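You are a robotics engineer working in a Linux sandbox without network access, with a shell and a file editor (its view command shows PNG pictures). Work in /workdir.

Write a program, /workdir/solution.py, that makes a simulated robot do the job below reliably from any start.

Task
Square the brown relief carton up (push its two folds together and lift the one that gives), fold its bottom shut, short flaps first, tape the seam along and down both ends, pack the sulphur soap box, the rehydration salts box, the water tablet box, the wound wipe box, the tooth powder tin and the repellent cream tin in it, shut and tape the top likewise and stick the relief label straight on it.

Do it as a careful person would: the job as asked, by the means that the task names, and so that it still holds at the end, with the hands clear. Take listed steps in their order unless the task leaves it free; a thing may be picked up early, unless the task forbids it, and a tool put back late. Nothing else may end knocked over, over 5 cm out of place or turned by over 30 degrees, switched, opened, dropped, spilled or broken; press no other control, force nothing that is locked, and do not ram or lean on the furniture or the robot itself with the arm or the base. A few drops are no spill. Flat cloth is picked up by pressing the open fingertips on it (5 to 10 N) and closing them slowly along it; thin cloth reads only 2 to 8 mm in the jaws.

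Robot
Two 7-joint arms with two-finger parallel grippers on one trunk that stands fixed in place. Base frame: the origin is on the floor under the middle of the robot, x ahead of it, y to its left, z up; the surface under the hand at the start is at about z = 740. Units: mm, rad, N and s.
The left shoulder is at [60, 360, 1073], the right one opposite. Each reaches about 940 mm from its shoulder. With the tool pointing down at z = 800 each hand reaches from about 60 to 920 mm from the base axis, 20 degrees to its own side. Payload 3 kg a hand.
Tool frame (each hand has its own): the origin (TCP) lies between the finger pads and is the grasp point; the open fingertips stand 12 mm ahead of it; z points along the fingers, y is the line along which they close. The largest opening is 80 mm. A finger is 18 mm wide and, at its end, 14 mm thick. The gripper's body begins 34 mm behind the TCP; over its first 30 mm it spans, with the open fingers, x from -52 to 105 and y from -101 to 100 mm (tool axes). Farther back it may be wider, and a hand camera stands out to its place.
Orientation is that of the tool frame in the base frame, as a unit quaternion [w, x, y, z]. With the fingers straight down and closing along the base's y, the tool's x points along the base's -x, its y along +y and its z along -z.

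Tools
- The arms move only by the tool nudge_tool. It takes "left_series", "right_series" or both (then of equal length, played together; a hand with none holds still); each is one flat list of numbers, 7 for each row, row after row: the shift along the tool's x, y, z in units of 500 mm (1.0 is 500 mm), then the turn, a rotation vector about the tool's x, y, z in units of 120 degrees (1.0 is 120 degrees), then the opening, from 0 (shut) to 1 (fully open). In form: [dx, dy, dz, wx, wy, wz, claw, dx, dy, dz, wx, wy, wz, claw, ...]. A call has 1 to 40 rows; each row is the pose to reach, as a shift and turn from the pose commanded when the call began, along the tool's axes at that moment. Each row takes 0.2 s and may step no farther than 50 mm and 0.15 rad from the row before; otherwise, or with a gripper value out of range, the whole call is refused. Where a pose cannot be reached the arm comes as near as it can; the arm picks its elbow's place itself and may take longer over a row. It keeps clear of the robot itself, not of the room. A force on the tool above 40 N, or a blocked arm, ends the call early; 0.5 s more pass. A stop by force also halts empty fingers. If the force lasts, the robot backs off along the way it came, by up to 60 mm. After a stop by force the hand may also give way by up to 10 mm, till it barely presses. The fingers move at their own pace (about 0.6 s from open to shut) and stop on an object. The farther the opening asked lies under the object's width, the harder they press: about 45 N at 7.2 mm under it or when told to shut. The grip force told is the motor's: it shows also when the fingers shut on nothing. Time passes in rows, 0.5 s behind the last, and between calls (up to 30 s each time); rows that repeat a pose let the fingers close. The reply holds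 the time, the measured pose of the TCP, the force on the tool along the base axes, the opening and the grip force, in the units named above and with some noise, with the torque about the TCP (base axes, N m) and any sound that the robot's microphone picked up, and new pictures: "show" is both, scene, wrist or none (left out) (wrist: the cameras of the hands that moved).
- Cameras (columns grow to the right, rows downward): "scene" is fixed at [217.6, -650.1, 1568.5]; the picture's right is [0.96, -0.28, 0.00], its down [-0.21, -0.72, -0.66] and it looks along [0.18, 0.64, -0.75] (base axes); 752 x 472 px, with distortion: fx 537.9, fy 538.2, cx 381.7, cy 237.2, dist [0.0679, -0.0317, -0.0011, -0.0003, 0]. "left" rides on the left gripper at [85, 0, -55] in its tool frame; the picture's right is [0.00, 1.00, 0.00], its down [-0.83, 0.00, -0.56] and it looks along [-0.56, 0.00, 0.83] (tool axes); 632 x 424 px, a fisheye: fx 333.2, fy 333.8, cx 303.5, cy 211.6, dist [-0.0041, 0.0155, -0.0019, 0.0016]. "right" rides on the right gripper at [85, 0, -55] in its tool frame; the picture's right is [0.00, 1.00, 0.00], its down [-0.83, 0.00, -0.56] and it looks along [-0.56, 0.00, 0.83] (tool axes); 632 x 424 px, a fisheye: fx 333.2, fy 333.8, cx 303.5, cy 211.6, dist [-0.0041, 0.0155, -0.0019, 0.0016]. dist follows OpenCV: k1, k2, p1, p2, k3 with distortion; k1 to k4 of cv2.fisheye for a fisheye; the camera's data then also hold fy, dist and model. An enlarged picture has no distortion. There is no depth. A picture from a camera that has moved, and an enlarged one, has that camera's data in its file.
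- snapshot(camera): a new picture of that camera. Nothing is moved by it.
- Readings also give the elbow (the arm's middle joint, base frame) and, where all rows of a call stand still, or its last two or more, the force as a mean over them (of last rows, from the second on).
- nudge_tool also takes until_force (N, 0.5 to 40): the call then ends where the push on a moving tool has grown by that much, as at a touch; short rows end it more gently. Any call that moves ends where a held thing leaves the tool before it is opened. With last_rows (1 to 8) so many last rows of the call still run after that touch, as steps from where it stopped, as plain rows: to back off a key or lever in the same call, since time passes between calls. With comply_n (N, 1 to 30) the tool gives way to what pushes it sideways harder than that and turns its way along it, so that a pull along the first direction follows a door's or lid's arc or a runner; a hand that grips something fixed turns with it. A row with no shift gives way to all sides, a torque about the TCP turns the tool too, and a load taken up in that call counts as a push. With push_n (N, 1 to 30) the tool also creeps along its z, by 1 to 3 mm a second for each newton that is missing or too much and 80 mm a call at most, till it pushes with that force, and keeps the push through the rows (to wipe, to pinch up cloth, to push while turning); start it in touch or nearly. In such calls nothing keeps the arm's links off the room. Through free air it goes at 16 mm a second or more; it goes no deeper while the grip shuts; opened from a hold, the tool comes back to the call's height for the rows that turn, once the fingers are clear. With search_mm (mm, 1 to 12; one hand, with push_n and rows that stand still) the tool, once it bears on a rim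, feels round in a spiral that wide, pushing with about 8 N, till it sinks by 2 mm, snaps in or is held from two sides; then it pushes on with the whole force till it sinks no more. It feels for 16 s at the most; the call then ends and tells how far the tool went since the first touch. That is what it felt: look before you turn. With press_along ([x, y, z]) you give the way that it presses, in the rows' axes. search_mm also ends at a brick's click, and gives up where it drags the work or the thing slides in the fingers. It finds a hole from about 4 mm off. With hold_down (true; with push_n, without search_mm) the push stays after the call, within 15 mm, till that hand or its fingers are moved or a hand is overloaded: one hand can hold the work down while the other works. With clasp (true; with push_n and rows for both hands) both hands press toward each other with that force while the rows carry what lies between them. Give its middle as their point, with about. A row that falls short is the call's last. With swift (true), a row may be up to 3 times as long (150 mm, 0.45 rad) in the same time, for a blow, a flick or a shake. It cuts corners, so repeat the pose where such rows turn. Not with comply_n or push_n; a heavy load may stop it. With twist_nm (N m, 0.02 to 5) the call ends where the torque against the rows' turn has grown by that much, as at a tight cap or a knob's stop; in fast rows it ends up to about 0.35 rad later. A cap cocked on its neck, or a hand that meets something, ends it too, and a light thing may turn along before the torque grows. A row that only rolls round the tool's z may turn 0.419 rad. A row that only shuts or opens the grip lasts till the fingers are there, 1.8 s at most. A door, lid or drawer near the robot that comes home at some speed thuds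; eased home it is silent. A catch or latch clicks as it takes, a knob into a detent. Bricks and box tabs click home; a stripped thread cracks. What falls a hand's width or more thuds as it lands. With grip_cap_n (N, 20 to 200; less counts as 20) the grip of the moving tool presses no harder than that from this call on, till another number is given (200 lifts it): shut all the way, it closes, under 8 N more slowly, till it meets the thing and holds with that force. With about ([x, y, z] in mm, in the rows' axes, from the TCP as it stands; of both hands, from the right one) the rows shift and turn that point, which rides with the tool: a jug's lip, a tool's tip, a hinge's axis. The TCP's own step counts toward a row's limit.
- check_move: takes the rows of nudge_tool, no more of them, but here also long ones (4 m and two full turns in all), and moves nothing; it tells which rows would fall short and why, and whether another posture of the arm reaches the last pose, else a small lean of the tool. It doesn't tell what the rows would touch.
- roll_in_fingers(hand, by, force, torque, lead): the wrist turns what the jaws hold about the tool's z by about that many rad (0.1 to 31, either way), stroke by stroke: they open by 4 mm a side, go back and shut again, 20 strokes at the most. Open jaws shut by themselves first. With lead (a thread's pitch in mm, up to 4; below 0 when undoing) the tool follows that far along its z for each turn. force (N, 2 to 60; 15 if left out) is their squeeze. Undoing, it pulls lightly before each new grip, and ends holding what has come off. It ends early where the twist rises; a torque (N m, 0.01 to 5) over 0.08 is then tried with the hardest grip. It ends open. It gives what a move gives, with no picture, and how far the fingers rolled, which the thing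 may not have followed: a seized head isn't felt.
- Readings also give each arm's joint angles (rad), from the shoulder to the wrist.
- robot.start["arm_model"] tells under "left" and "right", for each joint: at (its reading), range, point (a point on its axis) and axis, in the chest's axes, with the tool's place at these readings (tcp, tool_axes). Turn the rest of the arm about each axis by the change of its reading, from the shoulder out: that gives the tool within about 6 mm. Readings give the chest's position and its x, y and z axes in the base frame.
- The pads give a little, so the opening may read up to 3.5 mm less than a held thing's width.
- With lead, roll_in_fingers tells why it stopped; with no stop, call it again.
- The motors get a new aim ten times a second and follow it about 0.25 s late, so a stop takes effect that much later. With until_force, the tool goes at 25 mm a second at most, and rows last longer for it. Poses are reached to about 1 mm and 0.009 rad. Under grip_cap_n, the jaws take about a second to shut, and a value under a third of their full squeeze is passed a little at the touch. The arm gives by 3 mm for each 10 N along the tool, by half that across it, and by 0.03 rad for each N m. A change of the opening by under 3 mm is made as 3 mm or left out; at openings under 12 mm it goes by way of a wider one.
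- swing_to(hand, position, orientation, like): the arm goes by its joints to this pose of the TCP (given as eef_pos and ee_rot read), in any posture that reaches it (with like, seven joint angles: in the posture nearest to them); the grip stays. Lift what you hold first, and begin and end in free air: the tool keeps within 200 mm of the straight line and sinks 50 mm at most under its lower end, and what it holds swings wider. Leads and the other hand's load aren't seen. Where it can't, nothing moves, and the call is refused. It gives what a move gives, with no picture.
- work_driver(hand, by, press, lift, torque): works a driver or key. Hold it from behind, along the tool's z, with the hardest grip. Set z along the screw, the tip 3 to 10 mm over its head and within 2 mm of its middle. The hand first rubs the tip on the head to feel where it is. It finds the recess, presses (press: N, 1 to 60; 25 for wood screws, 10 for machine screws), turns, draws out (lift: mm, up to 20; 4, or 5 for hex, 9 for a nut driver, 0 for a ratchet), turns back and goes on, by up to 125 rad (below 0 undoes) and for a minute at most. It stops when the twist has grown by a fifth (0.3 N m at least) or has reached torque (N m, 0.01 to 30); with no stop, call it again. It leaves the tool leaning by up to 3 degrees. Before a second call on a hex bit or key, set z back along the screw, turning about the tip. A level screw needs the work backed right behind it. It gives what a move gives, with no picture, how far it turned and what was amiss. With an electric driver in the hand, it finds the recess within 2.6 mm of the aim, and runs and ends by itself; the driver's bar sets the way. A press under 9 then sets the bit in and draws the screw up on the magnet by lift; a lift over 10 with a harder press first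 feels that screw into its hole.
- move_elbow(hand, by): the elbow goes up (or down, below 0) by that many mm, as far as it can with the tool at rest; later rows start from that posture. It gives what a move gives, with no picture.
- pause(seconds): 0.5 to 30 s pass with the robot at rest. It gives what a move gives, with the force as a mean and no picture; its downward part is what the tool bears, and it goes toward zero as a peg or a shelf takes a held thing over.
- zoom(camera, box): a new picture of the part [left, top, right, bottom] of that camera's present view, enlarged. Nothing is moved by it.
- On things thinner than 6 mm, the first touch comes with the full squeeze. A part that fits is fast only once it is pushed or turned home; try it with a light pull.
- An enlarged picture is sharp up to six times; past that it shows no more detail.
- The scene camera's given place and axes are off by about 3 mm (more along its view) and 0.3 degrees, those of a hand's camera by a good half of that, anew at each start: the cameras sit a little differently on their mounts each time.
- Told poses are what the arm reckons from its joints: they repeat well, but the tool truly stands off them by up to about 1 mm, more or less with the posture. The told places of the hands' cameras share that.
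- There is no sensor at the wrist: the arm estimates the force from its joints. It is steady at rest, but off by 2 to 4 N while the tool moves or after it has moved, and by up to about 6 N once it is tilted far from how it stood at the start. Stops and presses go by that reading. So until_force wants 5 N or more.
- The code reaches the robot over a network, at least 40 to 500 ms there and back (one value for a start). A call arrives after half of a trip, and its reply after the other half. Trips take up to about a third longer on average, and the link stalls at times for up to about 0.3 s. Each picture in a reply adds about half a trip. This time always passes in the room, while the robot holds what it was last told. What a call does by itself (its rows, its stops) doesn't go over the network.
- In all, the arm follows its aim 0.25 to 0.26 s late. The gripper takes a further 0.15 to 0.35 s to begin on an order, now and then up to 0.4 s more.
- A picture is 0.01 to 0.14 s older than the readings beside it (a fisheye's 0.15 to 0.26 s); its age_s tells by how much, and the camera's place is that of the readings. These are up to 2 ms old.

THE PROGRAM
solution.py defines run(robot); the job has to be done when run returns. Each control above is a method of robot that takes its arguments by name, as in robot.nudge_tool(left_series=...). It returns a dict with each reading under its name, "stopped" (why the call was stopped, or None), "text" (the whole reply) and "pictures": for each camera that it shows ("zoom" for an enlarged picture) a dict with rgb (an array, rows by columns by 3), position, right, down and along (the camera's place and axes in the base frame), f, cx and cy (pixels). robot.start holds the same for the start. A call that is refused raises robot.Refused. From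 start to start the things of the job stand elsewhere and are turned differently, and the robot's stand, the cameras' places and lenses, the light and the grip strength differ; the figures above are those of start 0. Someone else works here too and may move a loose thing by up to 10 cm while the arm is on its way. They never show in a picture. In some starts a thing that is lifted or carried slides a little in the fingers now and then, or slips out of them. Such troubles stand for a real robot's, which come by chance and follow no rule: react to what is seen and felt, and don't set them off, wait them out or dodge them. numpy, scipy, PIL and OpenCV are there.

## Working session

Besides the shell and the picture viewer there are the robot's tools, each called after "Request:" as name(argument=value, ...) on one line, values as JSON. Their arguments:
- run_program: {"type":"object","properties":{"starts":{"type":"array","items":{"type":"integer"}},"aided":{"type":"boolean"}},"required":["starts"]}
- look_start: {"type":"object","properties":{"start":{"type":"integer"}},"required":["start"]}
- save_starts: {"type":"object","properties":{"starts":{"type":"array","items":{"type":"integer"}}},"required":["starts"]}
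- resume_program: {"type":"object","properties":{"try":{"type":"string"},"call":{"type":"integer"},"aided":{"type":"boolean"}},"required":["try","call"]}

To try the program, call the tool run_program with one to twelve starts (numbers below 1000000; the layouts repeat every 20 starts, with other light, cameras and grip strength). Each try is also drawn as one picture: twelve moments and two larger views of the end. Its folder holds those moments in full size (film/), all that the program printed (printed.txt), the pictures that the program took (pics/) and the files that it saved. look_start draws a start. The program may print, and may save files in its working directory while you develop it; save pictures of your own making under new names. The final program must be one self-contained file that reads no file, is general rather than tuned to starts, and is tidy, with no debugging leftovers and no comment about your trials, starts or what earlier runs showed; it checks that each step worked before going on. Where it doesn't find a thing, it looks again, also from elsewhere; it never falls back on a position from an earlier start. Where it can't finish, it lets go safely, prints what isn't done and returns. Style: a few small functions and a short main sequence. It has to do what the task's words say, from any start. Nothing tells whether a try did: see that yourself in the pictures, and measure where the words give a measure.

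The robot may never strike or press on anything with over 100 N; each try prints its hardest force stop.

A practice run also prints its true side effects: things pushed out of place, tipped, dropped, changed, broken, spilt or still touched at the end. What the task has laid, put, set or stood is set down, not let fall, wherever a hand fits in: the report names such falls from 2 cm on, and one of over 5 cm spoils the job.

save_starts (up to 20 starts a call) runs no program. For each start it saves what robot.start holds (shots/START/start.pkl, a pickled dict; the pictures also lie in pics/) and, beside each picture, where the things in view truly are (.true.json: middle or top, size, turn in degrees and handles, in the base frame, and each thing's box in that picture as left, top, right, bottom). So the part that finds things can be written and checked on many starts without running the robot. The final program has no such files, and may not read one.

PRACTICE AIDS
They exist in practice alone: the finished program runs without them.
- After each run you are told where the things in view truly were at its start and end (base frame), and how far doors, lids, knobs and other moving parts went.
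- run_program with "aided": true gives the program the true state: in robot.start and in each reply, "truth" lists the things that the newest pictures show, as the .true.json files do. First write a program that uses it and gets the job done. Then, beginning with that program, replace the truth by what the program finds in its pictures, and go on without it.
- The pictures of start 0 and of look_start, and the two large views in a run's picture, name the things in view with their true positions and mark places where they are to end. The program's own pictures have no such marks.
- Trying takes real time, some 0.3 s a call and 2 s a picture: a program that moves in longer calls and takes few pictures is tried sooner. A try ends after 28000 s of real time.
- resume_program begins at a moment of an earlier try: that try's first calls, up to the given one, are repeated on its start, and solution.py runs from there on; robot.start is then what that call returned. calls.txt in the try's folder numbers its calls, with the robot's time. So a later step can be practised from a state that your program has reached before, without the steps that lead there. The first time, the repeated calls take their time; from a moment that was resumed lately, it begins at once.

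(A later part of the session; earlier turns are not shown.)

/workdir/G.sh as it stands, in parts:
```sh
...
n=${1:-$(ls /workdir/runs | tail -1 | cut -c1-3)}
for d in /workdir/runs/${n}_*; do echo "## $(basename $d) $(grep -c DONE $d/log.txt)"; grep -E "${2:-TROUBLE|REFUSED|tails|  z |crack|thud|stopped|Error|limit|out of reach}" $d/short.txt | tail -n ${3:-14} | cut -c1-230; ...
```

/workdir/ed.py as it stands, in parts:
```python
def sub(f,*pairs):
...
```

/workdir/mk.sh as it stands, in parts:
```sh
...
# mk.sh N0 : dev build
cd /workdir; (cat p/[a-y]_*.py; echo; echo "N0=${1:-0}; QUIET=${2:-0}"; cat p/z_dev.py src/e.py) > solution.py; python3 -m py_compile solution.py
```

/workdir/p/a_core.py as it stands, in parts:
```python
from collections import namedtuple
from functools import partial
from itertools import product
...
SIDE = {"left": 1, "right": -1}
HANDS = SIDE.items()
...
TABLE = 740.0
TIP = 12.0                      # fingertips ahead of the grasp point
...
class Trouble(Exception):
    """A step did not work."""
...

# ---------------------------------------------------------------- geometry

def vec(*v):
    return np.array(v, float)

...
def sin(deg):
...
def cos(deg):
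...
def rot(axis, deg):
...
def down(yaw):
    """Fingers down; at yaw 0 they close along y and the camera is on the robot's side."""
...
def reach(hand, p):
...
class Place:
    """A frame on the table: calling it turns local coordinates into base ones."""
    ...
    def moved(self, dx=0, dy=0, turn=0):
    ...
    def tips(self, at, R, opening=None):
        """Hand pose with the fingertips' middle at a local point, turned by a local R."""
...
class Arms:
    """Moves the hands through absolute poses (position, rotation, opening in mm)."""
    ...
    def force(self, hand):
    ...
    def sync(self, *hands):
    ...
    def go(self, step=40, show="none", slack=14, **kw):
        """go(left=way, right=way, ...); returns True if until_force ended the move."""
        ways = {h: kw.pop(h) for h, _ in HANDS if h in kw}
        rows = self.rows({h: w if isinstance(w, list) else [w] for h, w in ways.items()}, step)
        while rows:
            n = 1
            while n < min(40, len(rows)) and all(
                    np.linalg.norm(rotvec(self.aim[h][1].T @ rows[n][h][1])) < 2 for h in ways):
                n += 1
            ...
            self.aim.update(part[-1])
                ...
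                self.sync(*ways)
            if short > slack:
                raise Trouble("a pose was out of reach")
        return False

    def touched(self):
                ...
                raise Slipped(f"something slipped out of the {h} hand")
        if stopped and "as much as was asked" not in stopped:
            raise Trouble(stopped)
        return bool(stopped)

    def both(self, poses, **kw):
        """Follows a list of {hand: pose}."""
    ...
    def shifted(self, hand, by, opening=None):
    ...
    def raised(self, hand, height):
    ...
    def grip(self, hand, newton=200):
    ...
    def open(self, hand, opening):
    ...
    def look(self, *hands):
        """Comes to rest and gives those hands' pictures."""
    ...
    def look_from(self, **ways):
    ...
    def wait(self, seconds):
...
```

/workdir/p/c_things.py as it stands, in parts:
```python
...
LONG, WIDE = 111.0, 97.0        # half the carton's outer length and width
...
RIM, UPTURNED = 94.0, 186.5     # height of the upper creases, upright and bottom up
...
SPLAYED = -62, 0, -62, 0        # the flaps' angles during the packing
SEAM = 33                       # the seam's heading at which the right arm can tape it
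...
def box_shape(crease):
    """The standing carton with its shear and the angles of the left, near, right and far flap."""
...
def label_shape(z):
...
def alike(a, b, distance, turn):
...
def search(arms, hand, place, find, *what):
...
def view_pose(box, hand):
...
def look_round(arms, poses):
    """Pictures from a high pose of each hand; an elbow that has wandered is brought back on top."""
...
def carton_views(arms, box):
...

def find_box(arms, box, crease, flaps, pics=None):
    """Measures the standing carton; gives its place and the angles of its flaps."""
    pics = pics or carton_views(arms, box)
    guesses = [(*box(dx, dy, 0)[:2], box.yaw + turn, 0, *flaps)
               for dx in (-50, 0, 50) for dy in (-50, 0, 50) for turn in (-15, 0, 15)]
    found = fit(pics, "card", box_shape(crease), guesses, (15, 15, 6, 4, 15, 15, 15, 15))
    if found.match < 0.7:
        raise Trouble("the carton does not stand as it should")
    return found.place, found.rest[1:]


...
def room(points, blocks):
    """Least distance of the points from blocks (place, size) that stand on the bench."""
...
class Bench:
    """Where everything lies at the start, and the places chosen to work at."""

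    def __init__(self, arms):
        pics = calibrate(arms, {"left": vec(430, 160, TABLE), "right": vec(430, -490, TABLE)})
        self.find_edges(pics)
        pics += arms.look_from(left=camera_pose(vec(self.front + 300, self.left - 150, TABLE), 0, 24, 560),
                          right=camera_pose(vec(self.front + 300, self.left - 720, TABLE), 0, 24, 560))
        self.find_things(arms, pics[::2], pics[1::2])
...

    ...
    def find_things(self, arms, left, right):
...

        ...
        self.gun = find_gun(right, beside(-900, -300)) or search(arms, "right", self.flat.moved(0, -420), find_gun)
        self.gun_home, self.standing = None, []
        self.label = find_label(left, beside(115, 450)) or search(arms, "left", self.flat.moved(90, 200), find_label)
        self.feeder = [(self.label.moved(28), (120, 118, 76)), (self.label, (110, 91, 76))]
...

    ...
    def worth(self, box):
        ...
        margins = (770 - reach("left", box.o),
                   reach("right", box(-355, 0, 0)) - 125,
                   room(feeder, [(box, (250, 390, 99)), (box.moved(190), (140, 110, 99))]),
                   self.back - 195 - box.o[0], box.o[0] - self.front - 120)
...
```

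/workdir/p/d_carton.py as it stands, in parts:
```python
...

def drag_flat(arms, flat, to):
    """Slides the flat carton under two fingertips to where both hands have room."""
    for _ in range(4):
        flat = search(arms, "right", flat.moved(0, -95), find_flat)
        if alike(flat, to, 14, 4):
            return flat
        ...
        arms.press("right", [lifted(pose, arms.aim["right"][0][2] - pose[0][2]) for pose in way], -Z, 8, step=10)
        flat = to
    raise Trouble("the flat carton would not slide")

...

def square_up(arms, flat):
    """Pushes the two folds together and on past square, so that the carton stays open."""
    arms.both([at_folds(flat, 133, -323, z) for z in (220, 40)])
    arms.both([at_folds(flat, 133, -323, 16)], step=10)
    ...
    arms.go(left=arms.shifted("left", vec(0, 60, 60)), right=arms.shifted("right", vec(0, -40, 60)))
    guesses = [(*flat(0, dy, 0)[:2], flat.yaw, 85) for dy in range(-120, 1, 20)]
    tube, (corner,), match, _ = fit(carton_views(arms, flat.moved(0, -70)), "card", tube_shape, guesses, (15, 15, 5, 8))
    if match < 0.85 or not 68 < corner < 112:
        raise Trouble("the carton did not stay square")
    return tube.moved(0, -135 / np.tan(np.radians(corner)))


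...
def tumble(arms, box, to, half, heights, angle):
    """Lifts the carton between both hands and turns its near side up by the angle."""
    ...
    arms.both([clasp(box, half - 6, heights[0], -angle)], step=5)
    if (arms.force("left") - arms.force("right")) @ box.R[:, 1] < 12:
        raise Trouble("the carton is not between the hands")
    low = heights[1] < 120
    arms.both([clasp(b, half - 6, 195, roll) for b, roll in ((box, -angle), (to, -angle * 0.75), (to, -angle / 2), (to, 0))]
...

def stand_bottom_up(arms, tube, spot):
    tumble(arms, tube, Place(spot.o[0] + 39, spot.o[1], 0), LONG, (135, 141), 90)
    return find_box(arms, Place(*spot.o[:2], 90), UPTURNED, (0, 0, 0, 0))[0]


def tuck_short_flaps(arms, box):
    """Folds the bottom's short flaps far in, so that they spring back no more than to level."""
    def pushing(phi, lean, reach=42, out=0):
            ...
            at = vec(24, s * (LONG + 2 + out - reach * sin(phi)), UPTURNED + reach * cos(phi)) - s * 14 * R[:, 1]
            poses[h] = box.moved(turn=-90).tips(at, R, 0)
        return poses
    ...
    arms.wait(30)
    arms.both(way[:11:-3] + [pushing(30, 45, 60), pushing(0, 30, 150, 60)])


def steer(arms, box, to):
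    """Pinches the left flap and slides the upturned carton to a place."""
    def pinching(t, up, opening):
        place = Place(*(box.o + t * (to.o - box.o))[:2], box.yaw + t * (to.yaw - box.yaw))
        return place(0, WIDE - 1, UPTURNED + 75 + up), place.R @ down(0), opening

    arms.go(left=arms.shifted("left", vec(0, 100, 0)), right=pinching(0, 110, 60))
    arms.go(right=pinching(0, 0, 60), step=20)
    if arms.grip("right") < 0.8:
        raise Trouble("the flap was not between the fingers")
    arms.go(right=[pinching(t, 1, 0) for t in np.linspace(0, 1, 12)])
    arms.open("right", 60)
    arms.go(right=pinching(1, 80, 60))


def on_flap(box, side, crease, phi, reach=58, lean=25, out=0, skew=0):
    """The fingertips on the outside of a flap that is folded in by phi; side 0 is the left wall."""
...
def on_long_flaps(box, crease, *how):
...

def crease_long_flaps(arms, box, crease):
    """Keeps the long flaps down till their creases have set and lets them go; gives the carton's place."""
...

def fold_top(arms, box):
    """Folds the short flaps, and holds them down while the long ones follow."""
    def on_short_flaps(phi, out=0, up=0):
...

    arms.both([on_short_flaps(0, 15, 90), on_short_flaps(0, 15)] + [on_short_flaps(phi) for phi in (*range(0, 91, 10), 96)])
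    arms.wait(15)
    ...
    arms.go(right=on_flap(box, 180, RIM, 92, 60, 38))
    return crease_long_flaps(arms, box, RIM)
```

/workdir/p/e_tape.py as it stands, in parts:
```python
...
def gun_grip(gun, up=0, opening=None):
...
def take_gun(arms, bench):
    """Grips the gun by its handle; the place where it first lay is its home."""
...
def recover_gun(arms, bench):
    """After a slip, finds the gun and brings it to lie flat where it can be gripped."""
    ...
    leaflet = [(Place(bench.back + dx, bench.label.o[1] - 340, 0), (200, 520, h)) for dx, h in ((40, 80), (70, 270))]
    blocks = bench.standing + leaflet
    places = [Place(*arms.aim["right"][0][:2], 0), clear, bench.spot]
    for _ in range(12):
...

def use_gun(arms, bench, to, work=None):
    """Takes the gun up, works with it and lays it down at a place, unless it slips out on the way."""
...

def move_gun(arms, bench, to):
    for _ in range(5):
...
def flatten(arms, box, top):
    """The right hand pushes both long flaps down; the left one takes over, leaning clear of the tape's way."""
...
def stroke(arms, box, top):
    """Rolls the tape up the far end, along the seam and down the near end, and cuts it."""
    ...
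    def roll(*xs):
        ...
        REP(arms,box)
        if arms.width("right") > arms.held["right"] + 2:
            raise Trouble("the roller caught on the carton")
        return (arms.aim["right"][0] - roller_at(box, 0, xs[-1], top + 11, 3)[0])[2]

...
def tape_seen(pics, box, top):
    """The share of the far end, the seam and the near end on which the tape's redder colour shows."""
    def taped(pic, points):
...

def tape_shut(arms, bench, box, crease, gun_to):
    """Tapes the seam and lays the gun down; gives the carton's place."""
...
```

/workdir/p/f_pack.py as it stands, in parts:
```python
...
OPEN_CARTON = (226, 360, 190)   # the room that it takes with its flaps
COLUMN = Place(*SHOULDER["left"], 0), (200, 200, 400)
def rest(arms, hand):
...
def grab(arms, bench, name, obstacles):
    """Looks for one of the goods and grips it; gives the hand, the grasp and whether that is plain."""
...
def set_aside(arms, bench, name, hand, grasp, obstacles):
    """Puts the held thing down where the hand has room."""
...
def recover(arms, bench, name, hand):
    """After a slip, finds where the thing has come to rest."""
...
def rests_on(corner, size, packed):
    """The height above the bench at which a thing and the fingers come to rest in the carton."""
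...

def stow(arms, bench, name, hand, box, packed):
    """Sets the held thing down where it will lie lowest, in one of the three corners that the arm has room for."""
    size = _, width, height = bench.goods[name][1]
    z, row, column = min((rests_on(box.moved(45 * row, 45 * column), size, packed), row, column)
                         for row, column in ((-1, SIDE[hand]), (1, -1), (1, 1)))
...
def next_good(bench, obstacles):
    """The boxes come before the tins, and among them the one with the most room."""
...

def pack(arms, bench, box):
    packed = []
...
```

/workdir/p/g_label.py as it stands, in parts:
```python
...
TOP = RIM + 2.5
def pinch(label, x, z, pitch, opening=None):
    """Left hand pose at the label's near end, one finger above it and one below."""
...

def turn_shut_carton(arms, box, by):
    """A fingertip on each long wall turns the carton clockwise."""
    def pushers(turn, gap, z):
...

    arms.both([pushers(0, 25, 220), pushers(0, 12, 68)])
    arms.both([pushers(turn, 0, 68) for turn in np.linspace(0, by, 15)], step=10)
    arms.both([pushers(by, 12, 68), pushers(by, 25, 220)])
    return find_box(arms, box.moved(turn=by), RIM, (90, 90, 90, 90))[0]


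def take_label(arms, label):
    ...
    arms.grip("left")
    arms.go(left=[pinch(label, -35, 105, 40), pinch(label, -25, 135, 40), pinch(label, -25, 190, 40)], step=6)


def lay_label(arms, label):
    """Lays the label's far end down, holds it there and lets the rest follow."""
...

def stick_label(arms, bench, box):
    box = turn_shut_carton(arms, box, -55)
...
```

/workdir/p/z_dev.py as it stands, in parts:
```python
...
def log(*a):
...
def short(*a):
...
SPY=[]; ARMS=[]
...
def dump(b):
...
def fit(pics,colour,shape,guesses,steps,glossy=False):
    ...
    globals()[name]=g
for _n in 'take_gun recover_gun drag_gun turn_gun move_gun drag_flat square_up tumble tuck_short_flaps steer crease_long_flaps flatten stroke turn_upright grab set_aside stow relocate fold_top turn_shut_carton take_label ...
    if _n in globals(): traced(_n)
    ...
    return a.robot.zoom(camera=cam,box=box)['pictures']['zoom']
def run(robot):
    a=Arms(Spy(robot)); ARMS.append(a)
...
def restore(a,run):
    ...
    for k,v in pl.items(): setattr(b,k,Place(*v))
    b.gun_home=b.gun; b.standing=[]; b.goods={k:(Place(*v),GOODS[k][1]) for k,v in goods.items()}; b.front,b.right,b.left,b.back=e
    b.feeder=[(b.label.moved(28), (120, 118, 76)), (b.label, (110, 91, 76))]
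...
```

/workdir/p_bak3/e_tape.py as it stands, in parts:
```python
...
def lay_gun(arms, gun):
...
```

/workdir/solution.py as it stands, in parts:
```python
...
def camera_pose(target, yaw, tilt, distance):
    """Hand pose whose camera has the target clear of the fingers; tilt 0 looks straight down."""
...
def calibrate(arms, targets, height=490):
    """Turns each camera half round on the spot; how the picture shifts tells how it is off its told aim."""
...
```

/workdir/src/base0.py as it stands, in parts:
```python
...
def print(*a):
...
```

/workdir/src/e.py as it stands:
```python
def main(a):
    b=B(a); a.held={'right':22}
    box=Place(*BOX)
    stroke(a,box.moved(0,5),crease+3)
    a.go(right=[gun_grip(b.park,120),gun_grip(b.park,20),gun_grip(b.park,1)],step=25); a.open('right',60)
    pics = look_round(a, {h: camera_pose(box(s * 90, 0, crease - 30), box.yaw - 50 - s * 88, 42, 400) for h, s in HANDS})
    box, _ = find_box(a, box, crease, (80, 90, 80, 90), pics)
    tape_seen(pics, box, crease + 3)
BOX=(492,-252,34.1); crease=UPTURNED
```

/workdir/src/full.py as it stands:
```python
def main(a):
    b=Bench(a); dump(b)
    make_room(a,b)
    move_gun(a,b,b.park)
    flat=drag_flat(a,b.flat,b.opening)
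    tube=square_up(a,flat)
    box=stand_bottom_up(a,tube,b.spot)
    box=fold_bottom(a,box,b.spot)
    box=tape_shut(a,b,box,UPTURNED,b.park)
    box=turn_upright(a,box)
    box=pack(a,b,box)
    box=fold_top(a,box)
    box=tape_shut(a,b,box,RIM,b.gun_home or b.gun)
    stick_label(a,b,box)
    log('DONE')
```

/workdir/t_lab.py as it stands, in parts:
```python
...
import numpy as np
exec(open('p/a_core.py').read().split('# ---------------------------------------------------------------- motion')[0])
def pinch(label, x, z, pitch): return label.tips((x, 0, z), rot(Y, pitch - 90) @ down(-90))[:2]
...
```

```bash
cd /workdir && cp -r p p_bak5 && python3 - <<'E'
from ed import sub
sub('p/c_things.py','''def find_box(arms, box, crease, flaps, pics=None):
    """Measures the standing carton; gives its place and the angles of its flaps."""
    pics = pics or carton_views(arms, box)
    guesses = [(*box(dx, dy, 0)[:2], box.yaw + turn, 0, *flaps)
               for dx in (-50, 0, 50) for dy in (-50, 0, 50) for turn in (-15, 0, 15)]
    found = fit(pics, "card", box_shape(crease), guesses, (15, 15, 6, 4, 15, 15, 15, 15))
    if found.match < 0.7:
        raise Trouble("the carton does not stand as it should")
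    return found.place, found.rest[1:]
''','''def find_tube(arms, bench):
    """Measures the opened carton while it lies on its wall."""
    flat = bench.flat
    guesses = [(*flat(dx, dy, 0)[:2], flat.yaw, 85) for dx in (-50, 0, 50) for dy in range(-160, 41, 20)]
    tube, (corner,), match, _ = fit(carton_views(arms, flat.moved(0, -70)), "card", tube_shape, guesses, (15, 15, 5, 8))
    check(match > 0.85 and 68 < corner < 112, "the carton did not stay square")
    bench.tube = tube.moved(0, -135 / np.tan(np.radians(corner)))


def find_box(arms, bench, flaps, box=None, pics=None):
    """Measures the place of the standing carton and the angles of its flaps, beginning with those expected."""
    box = box or bench.box
    guesses = [(*box(dx, dy, 0)[:2], box.yaw + turn, 0, *flaps)
               for dx in (-50, 0, 50) for dy in (-50, 0, 50) for turn in (-15, 0, 15)]
    found = fit(pics or carton_views(arms, box), "card", box_shape(bench.crease), guesses, (15, 15, 6, 4, 15, 15, 15, 15))
    check(found.match > 0.7, "the carton does not stand as it should")
    bench.box, bench.flaps = found.place, found.rest[1:]
''','''        self.gun_home, self.standing = None, []
''','','''        pics = calibrate(arms,''','''        self.gun_home = self.tube = self.box = self.crease = self.flaps = None
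        self.packed = []
        pics = calibrate(arms,''','''"""Where everything lies at the start, and the places chosen to work at."""''','''"""Where everything was last seen, and the places chosen to work at."""''',
'''                   reach("right", box(-355, 0, 0)) - 125,
''','''                   reach("right", box.o) - 380, reach("right", box(-355, 0, 0)) - 125,
''','''        pics += arms.look_from(left=camera_pose(vec(self.front + 300, self.left - 150, TABLE), 0, 24, 560),
                          right=''','''        pics += arms.look_from(left=camera_pose(vec(self.front + 300, self.left - 150, TABLE), 0, 24, 560),
                               right=''')
sub('p/a_core.py','''

# ---------------------------------------------------------------- geometry
''','''

def check(worked, complaint):
    if not worked:
        raise Trouble(complaint)


# ---------------------------------------------------------------- geometry
''','''            if short > slack:
                raise Trouble("a pose was out of reach")
''','''            check(short <= slack, "a pose was out of reach")
''','''        if stopped and "as much as was asked" not in stopped:
            raise Trouble(stopped)
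''','''        check(not stopped or "as much as was asked" in stopped, stopped)
''')
sub('p/d_carton.py','''def drag_flat(arms, flat, to):
    """Slides the flat carton under two fingertips to where both hands have room."""
    for _ in range(4):
        flat = search(arms, "right", flat.moved(0, -95), find_flat)
''','''def drag_flat(arms, bench, to):
    """Slides the flat carton under two fingertips to where both hands have room."""
    for _ in range(4):
        flat = bench.flat = search(arms, "right", bench.flat.moved(0, -95), find_flat)
''','''        flat = to
    raise''','''        bench.flat = to
    raise''','''def square_up(arms, flat):
    """Pushes the two folds together and on past square, so that the carton stays open."""
''','''def square_up(arms, bench):
    """Pushes the two folds together and on past square, so that the carton stays open."""
    flat = drag_flat(arms, bench, bench.opening)
''','''    guesses = [(*flat(0, dy, 0)[:2], flat.yaw, 85) for dy in range(-120, 1, 20)]
    tube, (corner,), match, _ = fit(carton_views(arms, flat.moved(0, -70)), "card", tube_shape, guesses, (15, 15, 5, 8))
    if match < 0.85 or not 68 < corner < 112:
        raise Trouble("the carton did not stay square")
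    return tube.moved(0, -135 / np.tan(np.radians(corner)))
''','''    find_tube(arms, bench)
''','''    if (arms.force("left") - arms.force("right")) @ box.R[:, 1] < 12:
        raise Trouble("the carton is not between the hands")
''','''    check((arms.force("left") - arms.force("right")) @ box.R[:, 1] > 12, "the carton is not between the hands")
''','''def stand_bottom_up(arms, tube, spot):
    tumble(arms, tube, Place(spot.o[0] + 39, spot.o[1], 0), LONG, (135, 141), 90)
    return find_box(arms, Place(*spot.o[:2], 90), UPTURNED, (0, 0, 0, 0))[0]


def tuck_short_flaps(arms, box):''','''def stand_bottom_up(arms, bench):
    x, y, _ = bench.spot.o
    tumble(arms, bench.tube, Place(x + 39, y, 0), LONG, (135, 141), 90)
    bench.crease = UPTURNED
    find_box(arms, bench, (0, 0, 0, 0), Place(x, y, 90))


def tuck_short_flaps(arms, bench):''','poses[h] = box.moved(turn=-90)','poses[h] = bench.box.moved(turn=-90)',
'''pushing(0, 30, 150, 60)])


def steer(arms, box, to):
    """Pinches the left flap and slides the upturned carton to a place."""''','''pushing(0, 30, 150, 60)])
    find_box(arms, bench, (0, 90, 0, 90))
    check(min(bench.flaps[1::2]) > 60, "the short flaps did not stay folded")


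def steer(arms, bench):
    """Pinches the left flap and slides the upturned carton to where it can be taped."""''','''    arms.go(left=arms.shifted("left", vec(0, 100, 0)), right=pinching(0, 110, 60))''','''    box, to = bench.box, bench.spot
    arms.go(left=arms.shifted("left", vec(0, 100, 0)), right=pinching(0, 110, 60))''',
'''    if arms.grip("right") < 0.8:
        raise Trouble("the flap was not between the fingers")
''','''    check(arms.grip("right") > 0.8, "the flap was not between the fingers")
''','''    arms.go(right=pinching(1, 80, 60))
''','''    arms.go(right=pinching(1, 80, 60))
    find_box(arms, bench, (0, 90, 0, 90), to)
    check(alike(bench.box, to, 20, 8), "the carton did not follow the hand")
''')
s=open('p/d_carton.py').read()
a=s.index('def crease_long_flaps'); b=s.index('def fold_top')
s=s[:a]+'''def crease_long_flaps(arms, bench):
    """Keeps the long flaps down till their creases have set and lets them go."""
    arms.wait(30)
    arms.both([on_long_flaps(bench.box, bench.crease, *how) for how in ((70,), (45,), (30, 80), (0, 170, 10, 40))])
    find_box(arms, bench, (55, 90, 55, 90))
    check(min(bench.flaps[::2]) > 35, "the long flaps did not stay folded")


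def fold_long_flaps(arms, bench):
    arms.both([on_long_flaps(bench.box, UPTURNED, *how) for how in ((0, 170, 10, 40), (0, 62, 25, 30))])
    arms.both([on_long_flaps(bench.box, UPTURNED, phi) for phi in (*range(0, 91, 10), 93)])
    crease_long_flaps(arms, bench)


def turn_upright(arms, bench):
    tumble(arms, bench.box, bench.box, WIDE, (117, 72), 180)
    bench.crease = RIM
    find_box(arms, bench, (0, 0, 0, 0))


def splay_long_flaps(arms, bench):
    """Bends the top's long flaps out of the hand's way."""
    def splaying(phi, up=0):
        return {h: bench.box.tips((0, s * (85 + 70 * sin(phi)), RIM + 2 + 70 * cos(phi) + up),
                                  rot(X, -s * 8) @ down(-s * 90), 50) for h, s in HANDS}

    arms.both([splaying(-7, 150), splaying(-7, 50)])
    arms.both([splaying(phi) for phi in (-7, *range(0, 101, 10))], step=15)
    arms.wait(25)
    arms.both([splaying(70), splaying(40), splaying(40, 100)])
    find_box(arms, bench, SPLAYED)
    check(max(bench.flaps[::2]) < -45, "the long flaps did not stay open")


'''+s[b:]
open('p/d_carton.py','w').write(s)
sub('p/d_carton.py','def fold_top(arms, box):','def fold_top(arms, bench):','''    arms.both([on_short_flaps(0, 15, 90)''','''    box = bench.box
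    arms.both([on_short_flaps(0, 15, 90)''','    return crease_long_flaps(arms, box, RIM)','    crease_long_flaps(arms, bench)')
s=open('p/e_tape.py').read()
a=s.index('def use_gun'); b=s.index('def move_gun')
s=s[:a]+'''def lay_gun(arms, bench, to, height):
    arms.go(right=[gun_grip(to, height), gun_grip(to, 20)], step=30)
    arms.go(right=gun_grip(to, 1), step=5)
    arms.open("right", 60)
    bench.gun = to


def use_gun(arms, bench, to, work=None):
    """Takes the gun up, works with it and lays it down at a place, unless it slips out on the way."""
    take_gun(arms, bench)
    try:
        arms.go(right=gun_grip(bench.gun, 30), step=10)
        if work:
            work()
        lay_gun(arms, bench, to, 120 if work else 30)
    except Slipped:
        arms.open("right", 60)
        recover_gun(arms, bench)
    except Trouble:
        arms.go(left=arms.raised("left", 350), right=arms.shifted("right", 90 * Z), step=15, slack=80)
        arms.go(right=arms.shifted("right", -200 * Y), slack=80)
        lay_gun(arms, bench, to, 200)
        raise
    arms.go(right=arms.raised("right", 180))


'''+s[b:]
a=s.index('def tape_shut')
s=s[:a]+'''def tape_shut(arms, bench):
    """Tapes the seam on top and lays the gun down, after the second seam where it lay at first."""
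    top, gun_to = bench.crease + 3, bench.park if bench.crease == UPTURNED else bench.gun_home
    flatten(arms, bench.box, top)
    pics = [arms.look_from(right=pose)[0]
            for pose in (camera_pose(bench.box(0, 0, top), 130, 0, 340), view_pose(bench.box, "right"))]
    find_box(arms, bench, (90, 90, 90, 90), pics=pics)
    box = bench.box
    use_gun(arms, bench, gun_to, lambda: stroke(arms, box.moved(0, 5), top))
    pics = look_round(arms, {h: camera_pose(box(s * 90, 0, top - 33), box.yaw - 50 - s * 88, 42, 400) for h, s in HANDS})
    find_box(arms, bench, (80, 90, 80, 90), pics=pics)
    check(min(tape_seen(pics, bench.box, top)) > 0.8, "the tape does not lie as it should")


def park_gun(arms, bench):
    move_gun(arms, bench, bench.park)


def return_gun(arms, bench):
    move_gun(arms, bench, bench.gun_home)
'''
s=s.replace('''    blocks = bench.standing + leaflet
''','''    blocks = leaflet + ([(bench.box, (2 * LONG, 2 * WIDE, bench.crease))] if bench.box else [])
''').replace('''        if arms.width("right") > arms.held["right"] + 2:
            raise Trouble("the roller caught on the carton")
''','''        check(arms.width("right") < arms.held["right"] + 2, "the roller caught on the carton")
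''')
open('p/e_tape.py','w').write(s)
s=open('p/f_pack.py').read()
a=s.index('def pack(')
s=s[:a]+'''def pack(arms, bench):
    for _ in range(24):
        if not bench.goods:
            return find_box(arms, bench, SPLAYED)
        obstacles = [COLUMN, (bench.box, OPEN_CARTON)]
        name = next_good(bench, obstacles)
        hand, grasp, plain = grab(arms, bench, name, obstacles)
        try:
            if plain:
                stow(arms, bench, name, hand)
            else:
                set_aside(arms, bench, name, hand, grasp, obstacles)
        except Slipped:
            recover(arms, bench, name, hand)
            find_box(arms, bench, SPLAYED)
        if room(bench.goods[name][0].o[None], [(bench.box, (2 * LONG, 2 * WIDE, RIM))]) < 0:
            bench.packed.append(bench.goods.pop(name))
    raise Trouble("the goods could not all be packed")
'''
s=s.replace('def stow(arms, bench, name, hand, box, packed):','def stow(arms, bench, name, hand):').replace('''    size = _, width, height = bench.goods[name][1]
    z, row, column = min((rests_on(box.moved(45 * row, 45 * column), size, packed), row, column)''','''    box, size = bench.box, bench.goods[name][1]
    _, width, height = size
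    z, row, column = min((rests_on(box.moved(45 * row, 45 * column), size, bench.packed), row, column)''')
open('p/f_pack.py','w').write(s)
sub('p/g_label.py','''def turn_shut_carton(arms, box, by):
    """A fingertip on each long wall turns the carton clockwise."""''','''def turn_shut_carton(arms, bench):
    """A fingertip on each long wall turns the carton to the heading at which the left arm can label it."""''',
'''    arms.both([pushers(0, 25, 220)''','''    box = bench.box
    by = SEAM - 55 - box.yaw
    arms.both([pushers(0, 25, 220)''','''    return find_box(arms, box.moved(turn=by), RIM, (90, 90, 90, 90))[0]
''','''    find_box(arms, bench, (90, 90, 90, 90), box.moved(turn=by))
    check(alike(bench.box, box.moved(turn=by), 50, 12), "the carton did not turn")
''','''pinch(label, -25, 190, 40)], step=6)
''','''pinch(label, -25, 190, 40)], step=6)
    arms.look("left")
''')
s=open('p/g_label.py').read()
a=s.index('def stick_label')
s=s[:a]+'''def stick_label(arms, bench):
    goal = bench.box.moved(0, 46)
    take_label(arms, bench.label)
    lay_label(arms, goal)
    label, _, match, _ = fit(carton_views(arms, bench.box), "white", label_shape(TOP), [(*goal.o[:2], goal.yaw)], (10, 10, 6))
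    check(match > 0.6 and alike(label, goal, 25, 6), "the label is not straight on the carton")
'''
open('p/g_label.py','w').write(s)
open('p/h_main.py','w').write('''

# ---------------------------------------------------------------- the job

STEPS = (("make room for the carton", make_room),
         ("lay the tape gun ready", park_gun),
         ("square the carton up", square_up),
         ("stand it bottom up", stand_bottom_up),
         ("fold the bottom's short flaps", tuck_short_flaps),
         ("turn it for taping", steer),
         ("fold the bottom's long flaps", fold_long_flaps),
         ("tape the bottom", tape_shut),
         ("lay the tape gun aside", park_gun),
         ("turn the carton upright", turn_upright),
         ("open its top", splay_long_flaps),
         ("pack the goods", pack),
         ("fold the top", fold_top),
         ("tape the top", tape_shut),
         ("put the tape gun back", return_gun),
         ("turn the carton for labelling", turn_shut_carton),
         ("stick the label on", stick_label))


def withdraw(arms):
    """Sets down what is still held and takes both hands up."""
    arms.sync()
    for hand in list(arms.held):
        with suppress(Trouble):
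            arms.go(**{hand: arms.shifted(hand, Z * (TABLE + TIP - arms.aim[hand][0][2]))}, step=5, until_force=6)
        arms.open(hand, min(80, arms.width(hand) + 20))
    for hand in SIDE:
        with suppress(Trouble):
            arms.go(**{hand: arms.raised(hand, 350)}, step=20, slack=400)


def attempt(arms, bench, step, tries=4):
    """Does a step; after trouble it withdraws, looks at the carton afresh and tries again."""
    for _ in range(tries - 1):
        try:
            return step(arms, bench)
        except Trouble as trouble:
            print("Trying again:", trouble)
            RETRY(trouble)
            withdraw(arms)
            if bench.box:
                find_box(arms, bench, bench.flaps)
            elif bench.tube:
                find_tube(arms, bench)
    step(arms, bench)


def run(robot):
    arms, todo = Arms(robot), list(STEPS)
    try:
        bench = Bench(arms)
        while todo:
            attempt(arms, bench, todo[0][1])
            del todo[0]
    except (Trouble, robot.Refused) as trouble:
        withdraw(arms)
        print(f"Stopped: {trouble}. Not done: {', '.join(name for name, _ in todo)}.")
''')
sub('p/a_core.py','from functools','from contextlib import suppress\nfrom functools')
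sub('p/z_dev.py',"b.standing=[];","b.tube=b.box=b.crease=b.flaps=None; b.packed=[];","def run(robot):","""def RETRY(e):
    import traceback; short('RETRY',SPY[0].n,e,[f.name+':%d'%f.lineno for f in traceback.extract_tb(e.__traceback__) if f.name not in('g','run','main','go','both','check','attempt')])
def steps(a,b,first=0,last=99):
    for name,f in STEPS[first:last]:
        short(f'>> {name} @{SPY[0].n}'); attempt(a,b,f)
    log('DONE')
def run(robot):""","take_gun recover_gun drag_gun turn_gun move_gun drag_flat square_up tumble tuck_short_flaps steer crease_long_flaps flatten stroke turn_upright grab set_aside stow relocate fold_top turn_shut_carton take_label lay_label","take_gun recover_gun drag_gun turn_gun stroke grab set_aside stow relocate take_label lay_label")
open('src/full.py','w').write('''def main(a):
    b=Bench(a); dump(b); steps(a,b)
''')
E
sed -i 's/TROUBLE|REFUSED/TROUBLE|RETRY|left the|fallen/' G.sh; cp src/full.py src/e.py; ./mk.sh 0; python3 -m pyflakes solution.py 2>&1 | head; grep -n "standing\|find_box(arms, box" solution.py | head
```

```text
python3.13: No module named pyflakes
455:    """The standing carton with its shear and the angles of the left, near, right and far flap."""
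628:    """Measures the place of the standing carton and the angles of its flaps, beginning with those expected."""
694:        """The room that the carton takes, flat, while it is opened and standing."""
711:        """How well a place suits the work on the standing carton."""
```

```bash
cd /workdir && wc -l p/*.py && cat p/h_main.py p/z_dev.py src/full.py && cat G.sh mk.sh res.sh
```

```text
  275 p/a_core.py
  149 p/b_cam.py
  294 p/c_things.py
  194 p/d_carton.py
  224 p/e_tape.py
  189 p/f_pack.py
   61 p/g_label.py
   61 p/h_main.py
  127 p/z_dev.py
 1574 total


# ---------------------------------------------------------------- the job

STEPS = (("make room for the carton", make_room),
         ("lay the tape gun ready", park_gun),
         ("square the carton up", square_up),
         ("stand it bottom up", stand_bottom_up),
         ("fold the bottom's short flaps", tuck_short_flaps),
         ("turn it for taping", steer),
         ("fold the bottom's long flaps", fold_long_flaps),
         ("tape the bottom", tape_shut),
         ("lay the tape gun aside", park_gun),
         ("turn the carton upright", turn_upright),
         ("open its top", splay_long_flaps),
         ("pack the goods", pack),
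         ("fold the top", fold_top),
         ("tape the top", tape_shut),
         ("put the tape gun back", return_gun),
         ("turn the carton for labelling", turn_shut_carton),
         ("stick the label on", stick_label))


def withdraw(arms):
    """Sets down what is still held and takes both hands up."""
    arms.sync()
    for hand in list(arms.held):
        with suppress(Trouble):
            arms.go(**{hand: arms.shifted(hand, Z * (TABLE + TIP - arms.aim[hand][0][2]))}, step=5, until_force=6)
        arms.open(hand, min(80, arms.width(hand) + 20))
    for hand in SIDE:
        with suppress(Trouble):
            arms.go(**{hand: arms.raised(hand, 350)}, step=20, slack=400)


def attempt(arms, bench, step, tries=4):
    """Does a step; after trouble it withdraws, looks at the carton afresh and tries again."""
    for _ in range(tries - 1):
        try:
            return step(arms, bench)
        except Trouble as trouble:
            print("Trying again:", trouble)
            RETRY(trouble)
            withdraw(arms)
            if bench.box:
                find_box(arms, bench, bench.flaps)
            elif bench.tube:
                find_tube(arms, bench)
    step(arms, bench)


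def run(robot):
    arms, todo = Arms(robot), list(STEPS)
    try:
        bench = Bench(arms)
        while todo:
            attempt(arms, bench, todo[0][1])
            del todo[0]
    except (Trouble, robot.Refused) as trouble:
        withdraw(arms)
        print(f"Stopped: {trouble}. Not done: {', '.join(name for name, _ in todo)}.")
# ======== dev harness
import json, builtins, pickle
def log(*a):
    with open('log.txt','a') as f: f.write(' '.join(str(x) for x in a)+'\n')
def short(*a):
    log(*a)
    with open('short.txt','a') as f: f.write(' '.join(str(x) for x in a)+'\n')
SPY=[]; ARMS=[]
class Spy:
    def __init__(s,r): s.r=r; s.start=r.start; s.Refused=r.Refused; s.n=N0; s.truth={}; s.new={}; s.take(r.start); SPY.append(s)
    def take(s,o):
        s.new={t['name']:t for t in o.get('truth',[]) or []}; s.truth.update(s.new)
    def __getattr__(s,k):
        def f(**kw):
            try: o=getattr(s.r,k)(**kw)
            except s.r.Refused as e:
                short('REFUSED',s.n+1,k,kw.get('hand'),str(e)[:200]); raise
            s.n+=1
            if o.get('pictures'): s.take(o)
            hs=[h for h in('left','right') if h+'_series' in kw or kw.get('hand')==h]
            if k in('nudge_tool','swing_to','move_elbow'):
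                (short if o['stopped'] and 'as was asked' not in o['stopped'] else log)(f"{s.n}[{o['time']:.0f}]{'S' if k=='swing_to' else ''}"+''.join(f" {h[0]}{np.round(o[h+'_eef_pos']).astype(int).tolist()} F{np.round(o[h+'_force']).astype(int).tolist()}"+(f" w{o[h+'_grip_width']}" if o[h+'_grip_force']>2 else '')+(f" q{np.round(o[h+'_joint angles'],1).tolist()}" if not QUIET else '') for h in hs).replace(', ',','),(o['stopped'] or '')[8:130])
            ex=[l for l in o['text'].split('\n') if not l.startswith(('left_','right_','time','chest','left joints','right joints','stops so far','stopped in'))]
            if ex and k not in('zoom','snapshot'): short(f'   {s.n} TEXT',str(ex)[:200])
            return o
        return f
def P(p): return f"({p.o[0]:.0f},{p.o[1]:.0f},{p.yaw:.1f})" if p else 'None'
def dump(b):
    short('edges',*np.round([b.front,b.right,b.left,b.back]),'open',P(b.opening),'park',P(b.park),'spot',P(b.spot),'worth %.0f'%b.worth(b.spot))
    json.dump(SPY[0].truth,open('truth.json','w')); pickle.dump(({**ARMS[0].squint,'gain':ARMS[0].gain},{k:(v.o[0],v.o[1],v.yaw) for k,v in vars(b).items() if isinstance(v,Place)},{k:(v.o[0],v.o[1],v.yaw) for k,(v,_) in b.goods.items()},[b.front,b.right,b.left,b.back]),open('bench.pkl','wb'))
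def tr(new,*more):
    out=[]
    for n,t in new.items():
        if n=='brown relief carton' and 'carton' in more: out.append(f"C{t['centre']} y{t['yaw']} t{t['tilt']}")
        elif n.endswith('inside') and 'carton' in more: out.append(f"I{t['top']}")
        elif 'now' in t and 'carton' in more:
            if abs(t['now'])>1.5: out.append(f"{''.join(w[0] if w!='back' else 'k' for w in n[20:].split())} {t['now']:.0f}")
        elif 'now' not in t and 'carton' not in n and any(m in n for m in more): out.append(f"{t.get('centre')} y{t.get('yaw')} t{t.get('tilt')}")
    return ' '.join(sorted(out)).replace('.0','').replace(', ',',')
def T(a,*more):
    a.robot.snapshot(camera='scene'); short('   T',tr(SPY[0].new,*more))
_fit=fit
def fit(pics,colour,shape,guesses,steps,glossy=False):
    r=_fit(pics,colour,shape,guesses,steps,glossy)
    key={'card':'carton','white':'relief label','yellow':'soap','blue':'water','orange':'salts','green':'wipe','purple':'repellent','red':'tooth' if glossy else 'gun'}[colour]
    short(f'  fit@{SPY[0].n}',key,P(r[0]),np.round(r[1]).astype(int).tolist() or '','%.2f'%r[2],*([int(r[3])] if len(steps)==4 and glossy else []),'|',tr(SPY[0].new,key))
    views,scores,solids=DBG.pop(); ims=[]
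    for v in views:
        im=np.uint8(np.clip(cv2.cvtColor(cv2.merge([v.hue,v.sat,v.val]),cv2.COLOR_HSV2BGR),0,255))
        cv2.drawContours(im,cv2.findContours(v.cover(solids),cv2.RETR_LIST,cv2.CHAIN_APPROX_NONE)[0],-1,(255,0,255),1); ims.append(im)
    cv2.imwrite(f'fit_{SPY[0].n:03d}_{key.split()[-1]}.jpg',np.hstack(ims))
    return r
_ff=find_fallen
def find_fallen(pics,allowed):
    g=_ff(pics,allowed); views,best,area=DBG.pop()
    short(f'  fallen@{SPY[0].n}',np.round(best).astype(int).tolist(),int(area),'|',tr(SPY[0].new,'gun')); G=Place(*best); ims=[]
    for v in views:
        im=np.uint8(np.clip(1.3*cv2.cvtColor(cv2.merge([v.hue,v.sat,v.val]),cv2.COLOR_HSV2BGR),0,255))
        for m in gun_parts(G,v): cv2.drawContours(im,cv2.findContours(np.uint8(m),cv2.RETR_LIST,cv2.CHAIN_APPROX_NONE)[0],-1,(255,0,255),1)
        ims.append(im)
    cv2.imwrite(f'fallen_{SPY[0].n:03d}.jpg',np.hstack(ims)); return g
def traced(name):
    f=globals()[name]
    def g(*a,**k):
        short(f'> {name} @{SPY[0].n}',*[x for x in a if isinstance(x,str)]); return f(*a,**k)
    globals()[name]=g
for _n in 'take_gun recover_gun drag_gun turn_gun stroke grab set_aside stow relocate take_label lay_label'.split():
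    if _n in globals(): traced(_n)
def INHAND(a,n):
    a.go(show="wrist",right=STILL); p=a.picture("right"); pickle.dump((a.now['pictures']['right'],a.pose('right'),a.squint['right'],a.gain['right'],SPY[0].new.get('red tape gun')),open(f'in_{SPY[0].n:03d}{n}.pkl','wb'))
def REP(a,box): log('     rep',(a.force('right')@box.R).round(1),a.width('right'),a.now['right_grip_force'])
def peek(a,cam,box):
    return a.robot.zoom(camera=cam,box=box)['pictures']['zoom']
def RETRY(e):
    import traceback; short('RETRY',SPY[0].n,e,[f.name+':%d'%f.lineno for f in traceback.extract_tb(e.__traceback__) if f.name not in('g','run','main','go','both','check','attempt')])
def steps(a,b,first=0,last=99):
    for name,f in STEPS[first:last]:
        short(f'>> {name} @{SPY[0].n}'); attempt(a,b,f)
    log('DONE')
def run(robot):
    a=Arms(Spy(robot)); ARMS.append(a)
    for h,_ in HANDS:
        a.aim[h]=(*a.pose(h),0 if a.now[h+'_grip_force']>5 else min(80,a.width(h)))
    try: main(a)
    except Trouble as e:
        import traceback; short('TROUBLE',SPY[0].n,e,[f.name+':%d'%f.lineno for f in traceback.extract_tb(e.__traceback__) if f.name not in('g','run','main','go','both')]); robot.snapshot(camera='scene')
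    except Exception as e:
        import traceback; short(traceback.format_exc()[-500:]); robot.snapshot(camera='scene')

def restore(a,run):
    sq,pl,goods,e=pickle.load(open(run,'rb')) if isinstance(run,str) else pickle.loads(run)
    a.gain=sq.pop('gain',a.gain); a.squint=sq; b=Bench.__new__(Bench)
    for k,v in pl.items(): setattr(b,k,Place(*v))
    b.gun_home=b.gun; b.tube=b.box=b.crease=b.flaps=None; b.packed=[]; b.goods={k:(Place(*v),GOODS[k][1]) for k,v in goods.items()}; b.front,b.right,b.left,b.back=e
    b.feeder=[(b.label.moved(28), (120, 118, 76)), (b.label, (110, 91, 76))]
    return b
def CK(a,**ways):
    rows=a.rows({h:w if isinstance(w,list) else [w] for h,w in ways.items()},40)[:40]
    o=a.robot.r.check_move(**{h+'_series':a.series(h,rows) for h in ways})
    return f'{len(rows)} rows: '+' '.join(o['text'].split('\n'))[:170]
def J(a): short('  J',*[np.round(a.now[h+'_joint angles'],2).tolist() for h,_ in HANDS],a.now['left_elbow'],a.now['right_elbow'])
def tails(pics,box,top):
    ims=[]
    for pic,s in zip(pics,(1,-1)):
        pts=box.points(np.array([[(s*LONG,y,top-z) for y in np.arange(-80,80,.5)] for z in np.arange(-10,100,.5)]))
        im=np.uint8(np.clip(1.6*cv2.cvtColor(cv2.merge(sample(pic,pts)),cv2.COLOR_HSV2BGR),0,255))
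        for z in (0,50): im[2*z+20,:30]=255
        ims.append(im)
    for pic in pics:
        pts=box.points(np.array([[(x,y,top) for x in np.arange(-120,120,.75)] for y in np.arange(-82.5,82.5,.75)]))
        ims.append(np.uint8(np.clip(1.3*cv2.cvtColor(cv2.merge(sample(pic,pts)),cv2.COLOR_HSV2BGR),0,255)))
    def red(im): h,s,v=cv2.split(cv2.cvtColor(np.float32(im),cv2.COLOR_BGR2HSV)); return s*(1-wrap(h)/60)
    out=[]
    for im in ims[:2]:
        r=red(im); c=r[:,135:185].mean(1)-r[:,np.r_[60:90,230:260]].mean(1); d=c[60:210]; g=d[:-6]-d[6:]; out.append(round((g.argmax()+63)/2-13))
    for im,sl in ((ims[2],slice(220,290)),(ims[3],slice(30,100))):
        r=red(im)[:,sl].mean(1); k=np.convolve(r,np.ones(64),'same'); out.append(round((k[60:160].argmax().item()+60)*.75-82.5-.4,1))
    short('  tails,centre',out)
    cv2.imwrite(f'tape_{SPY[0].n:03d}.jpg',np.hstack(ims))
_ts=tape_seen
def tape_seen(pics,box,top):
    tails(pics,box,top); r=_ts(pics,box,top); short('  tape',np.round(r,2)); return r
def ZS(a,p,name,half=60):
    pic=a.robot.r.snapshot(camera='scene')['pictures']['scene']
    c=np.array([pic['right'],pic['down'],pic['along']])@(p-pic['position']); u,v=c[:2]/c[2]*pic['f']+[pic['cx'],pic['cy']]
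    z=a.robot.r.zoom(camera='scene',box=[int(u-half),int(max(0,v-half*.75)),int(u+half),int(max(0,v-half*.75)+half*1.5)])['pictures']['zoom']; a.robot.n+=2
    cv2.imwrite(f'z_{name}.jpg',z['rgb'][...,::-1])
def main(a):
    b=Bench(a); dump(b); steps(a,b)
#!/bin/bash
# G.sh RUN [pattern] [tail]: key lines of each start
n=${1:-$(ls /workdir/runs | tail -1 | cut -c1-3)}
for d in /workdir/runs/${n}_*; do echo "## $(basename $d) $(grep -c DONE $d/log.txt)"; grep -E "${2:-TROUBLE|RETRY|left the|fallen|tails|  z |crack|thud|stopped|Error|limit|out of reach}" $d/short.txt | tail -n ${3:-14} | cut -c1-230; done
#!/bin/bash
# mk.sh N0 : dev build
cd /workdir; (cat p/[a-y]_*.py; echo; echo "N0=${1:-0}; QUIET=${2:-0}"; cat p/z_dev.py src/e.py) > solution.py; python3 -m py_compile solution.py
#!/bin/bash
# res.sh RUN N0 [QUIET] : dev build with the bench of RUN; src/e.py uses B(a)
cd /workdir; (cat p/[a-y]_*.py; echo; echo "N0=${2:-0}; QUIET=${3:-0}"; python3 -c "
import glob;print('BENCHPK=',repr(open(glob.glob('/workdir/runs/$1*/bench.pkl')[0],'rb').read()))"; echo "def B(a): return restore(a,BENCHPK)"; cat p/z_dev.py src/e.py) > solution.py; python3 -m py_compile solution.py
```

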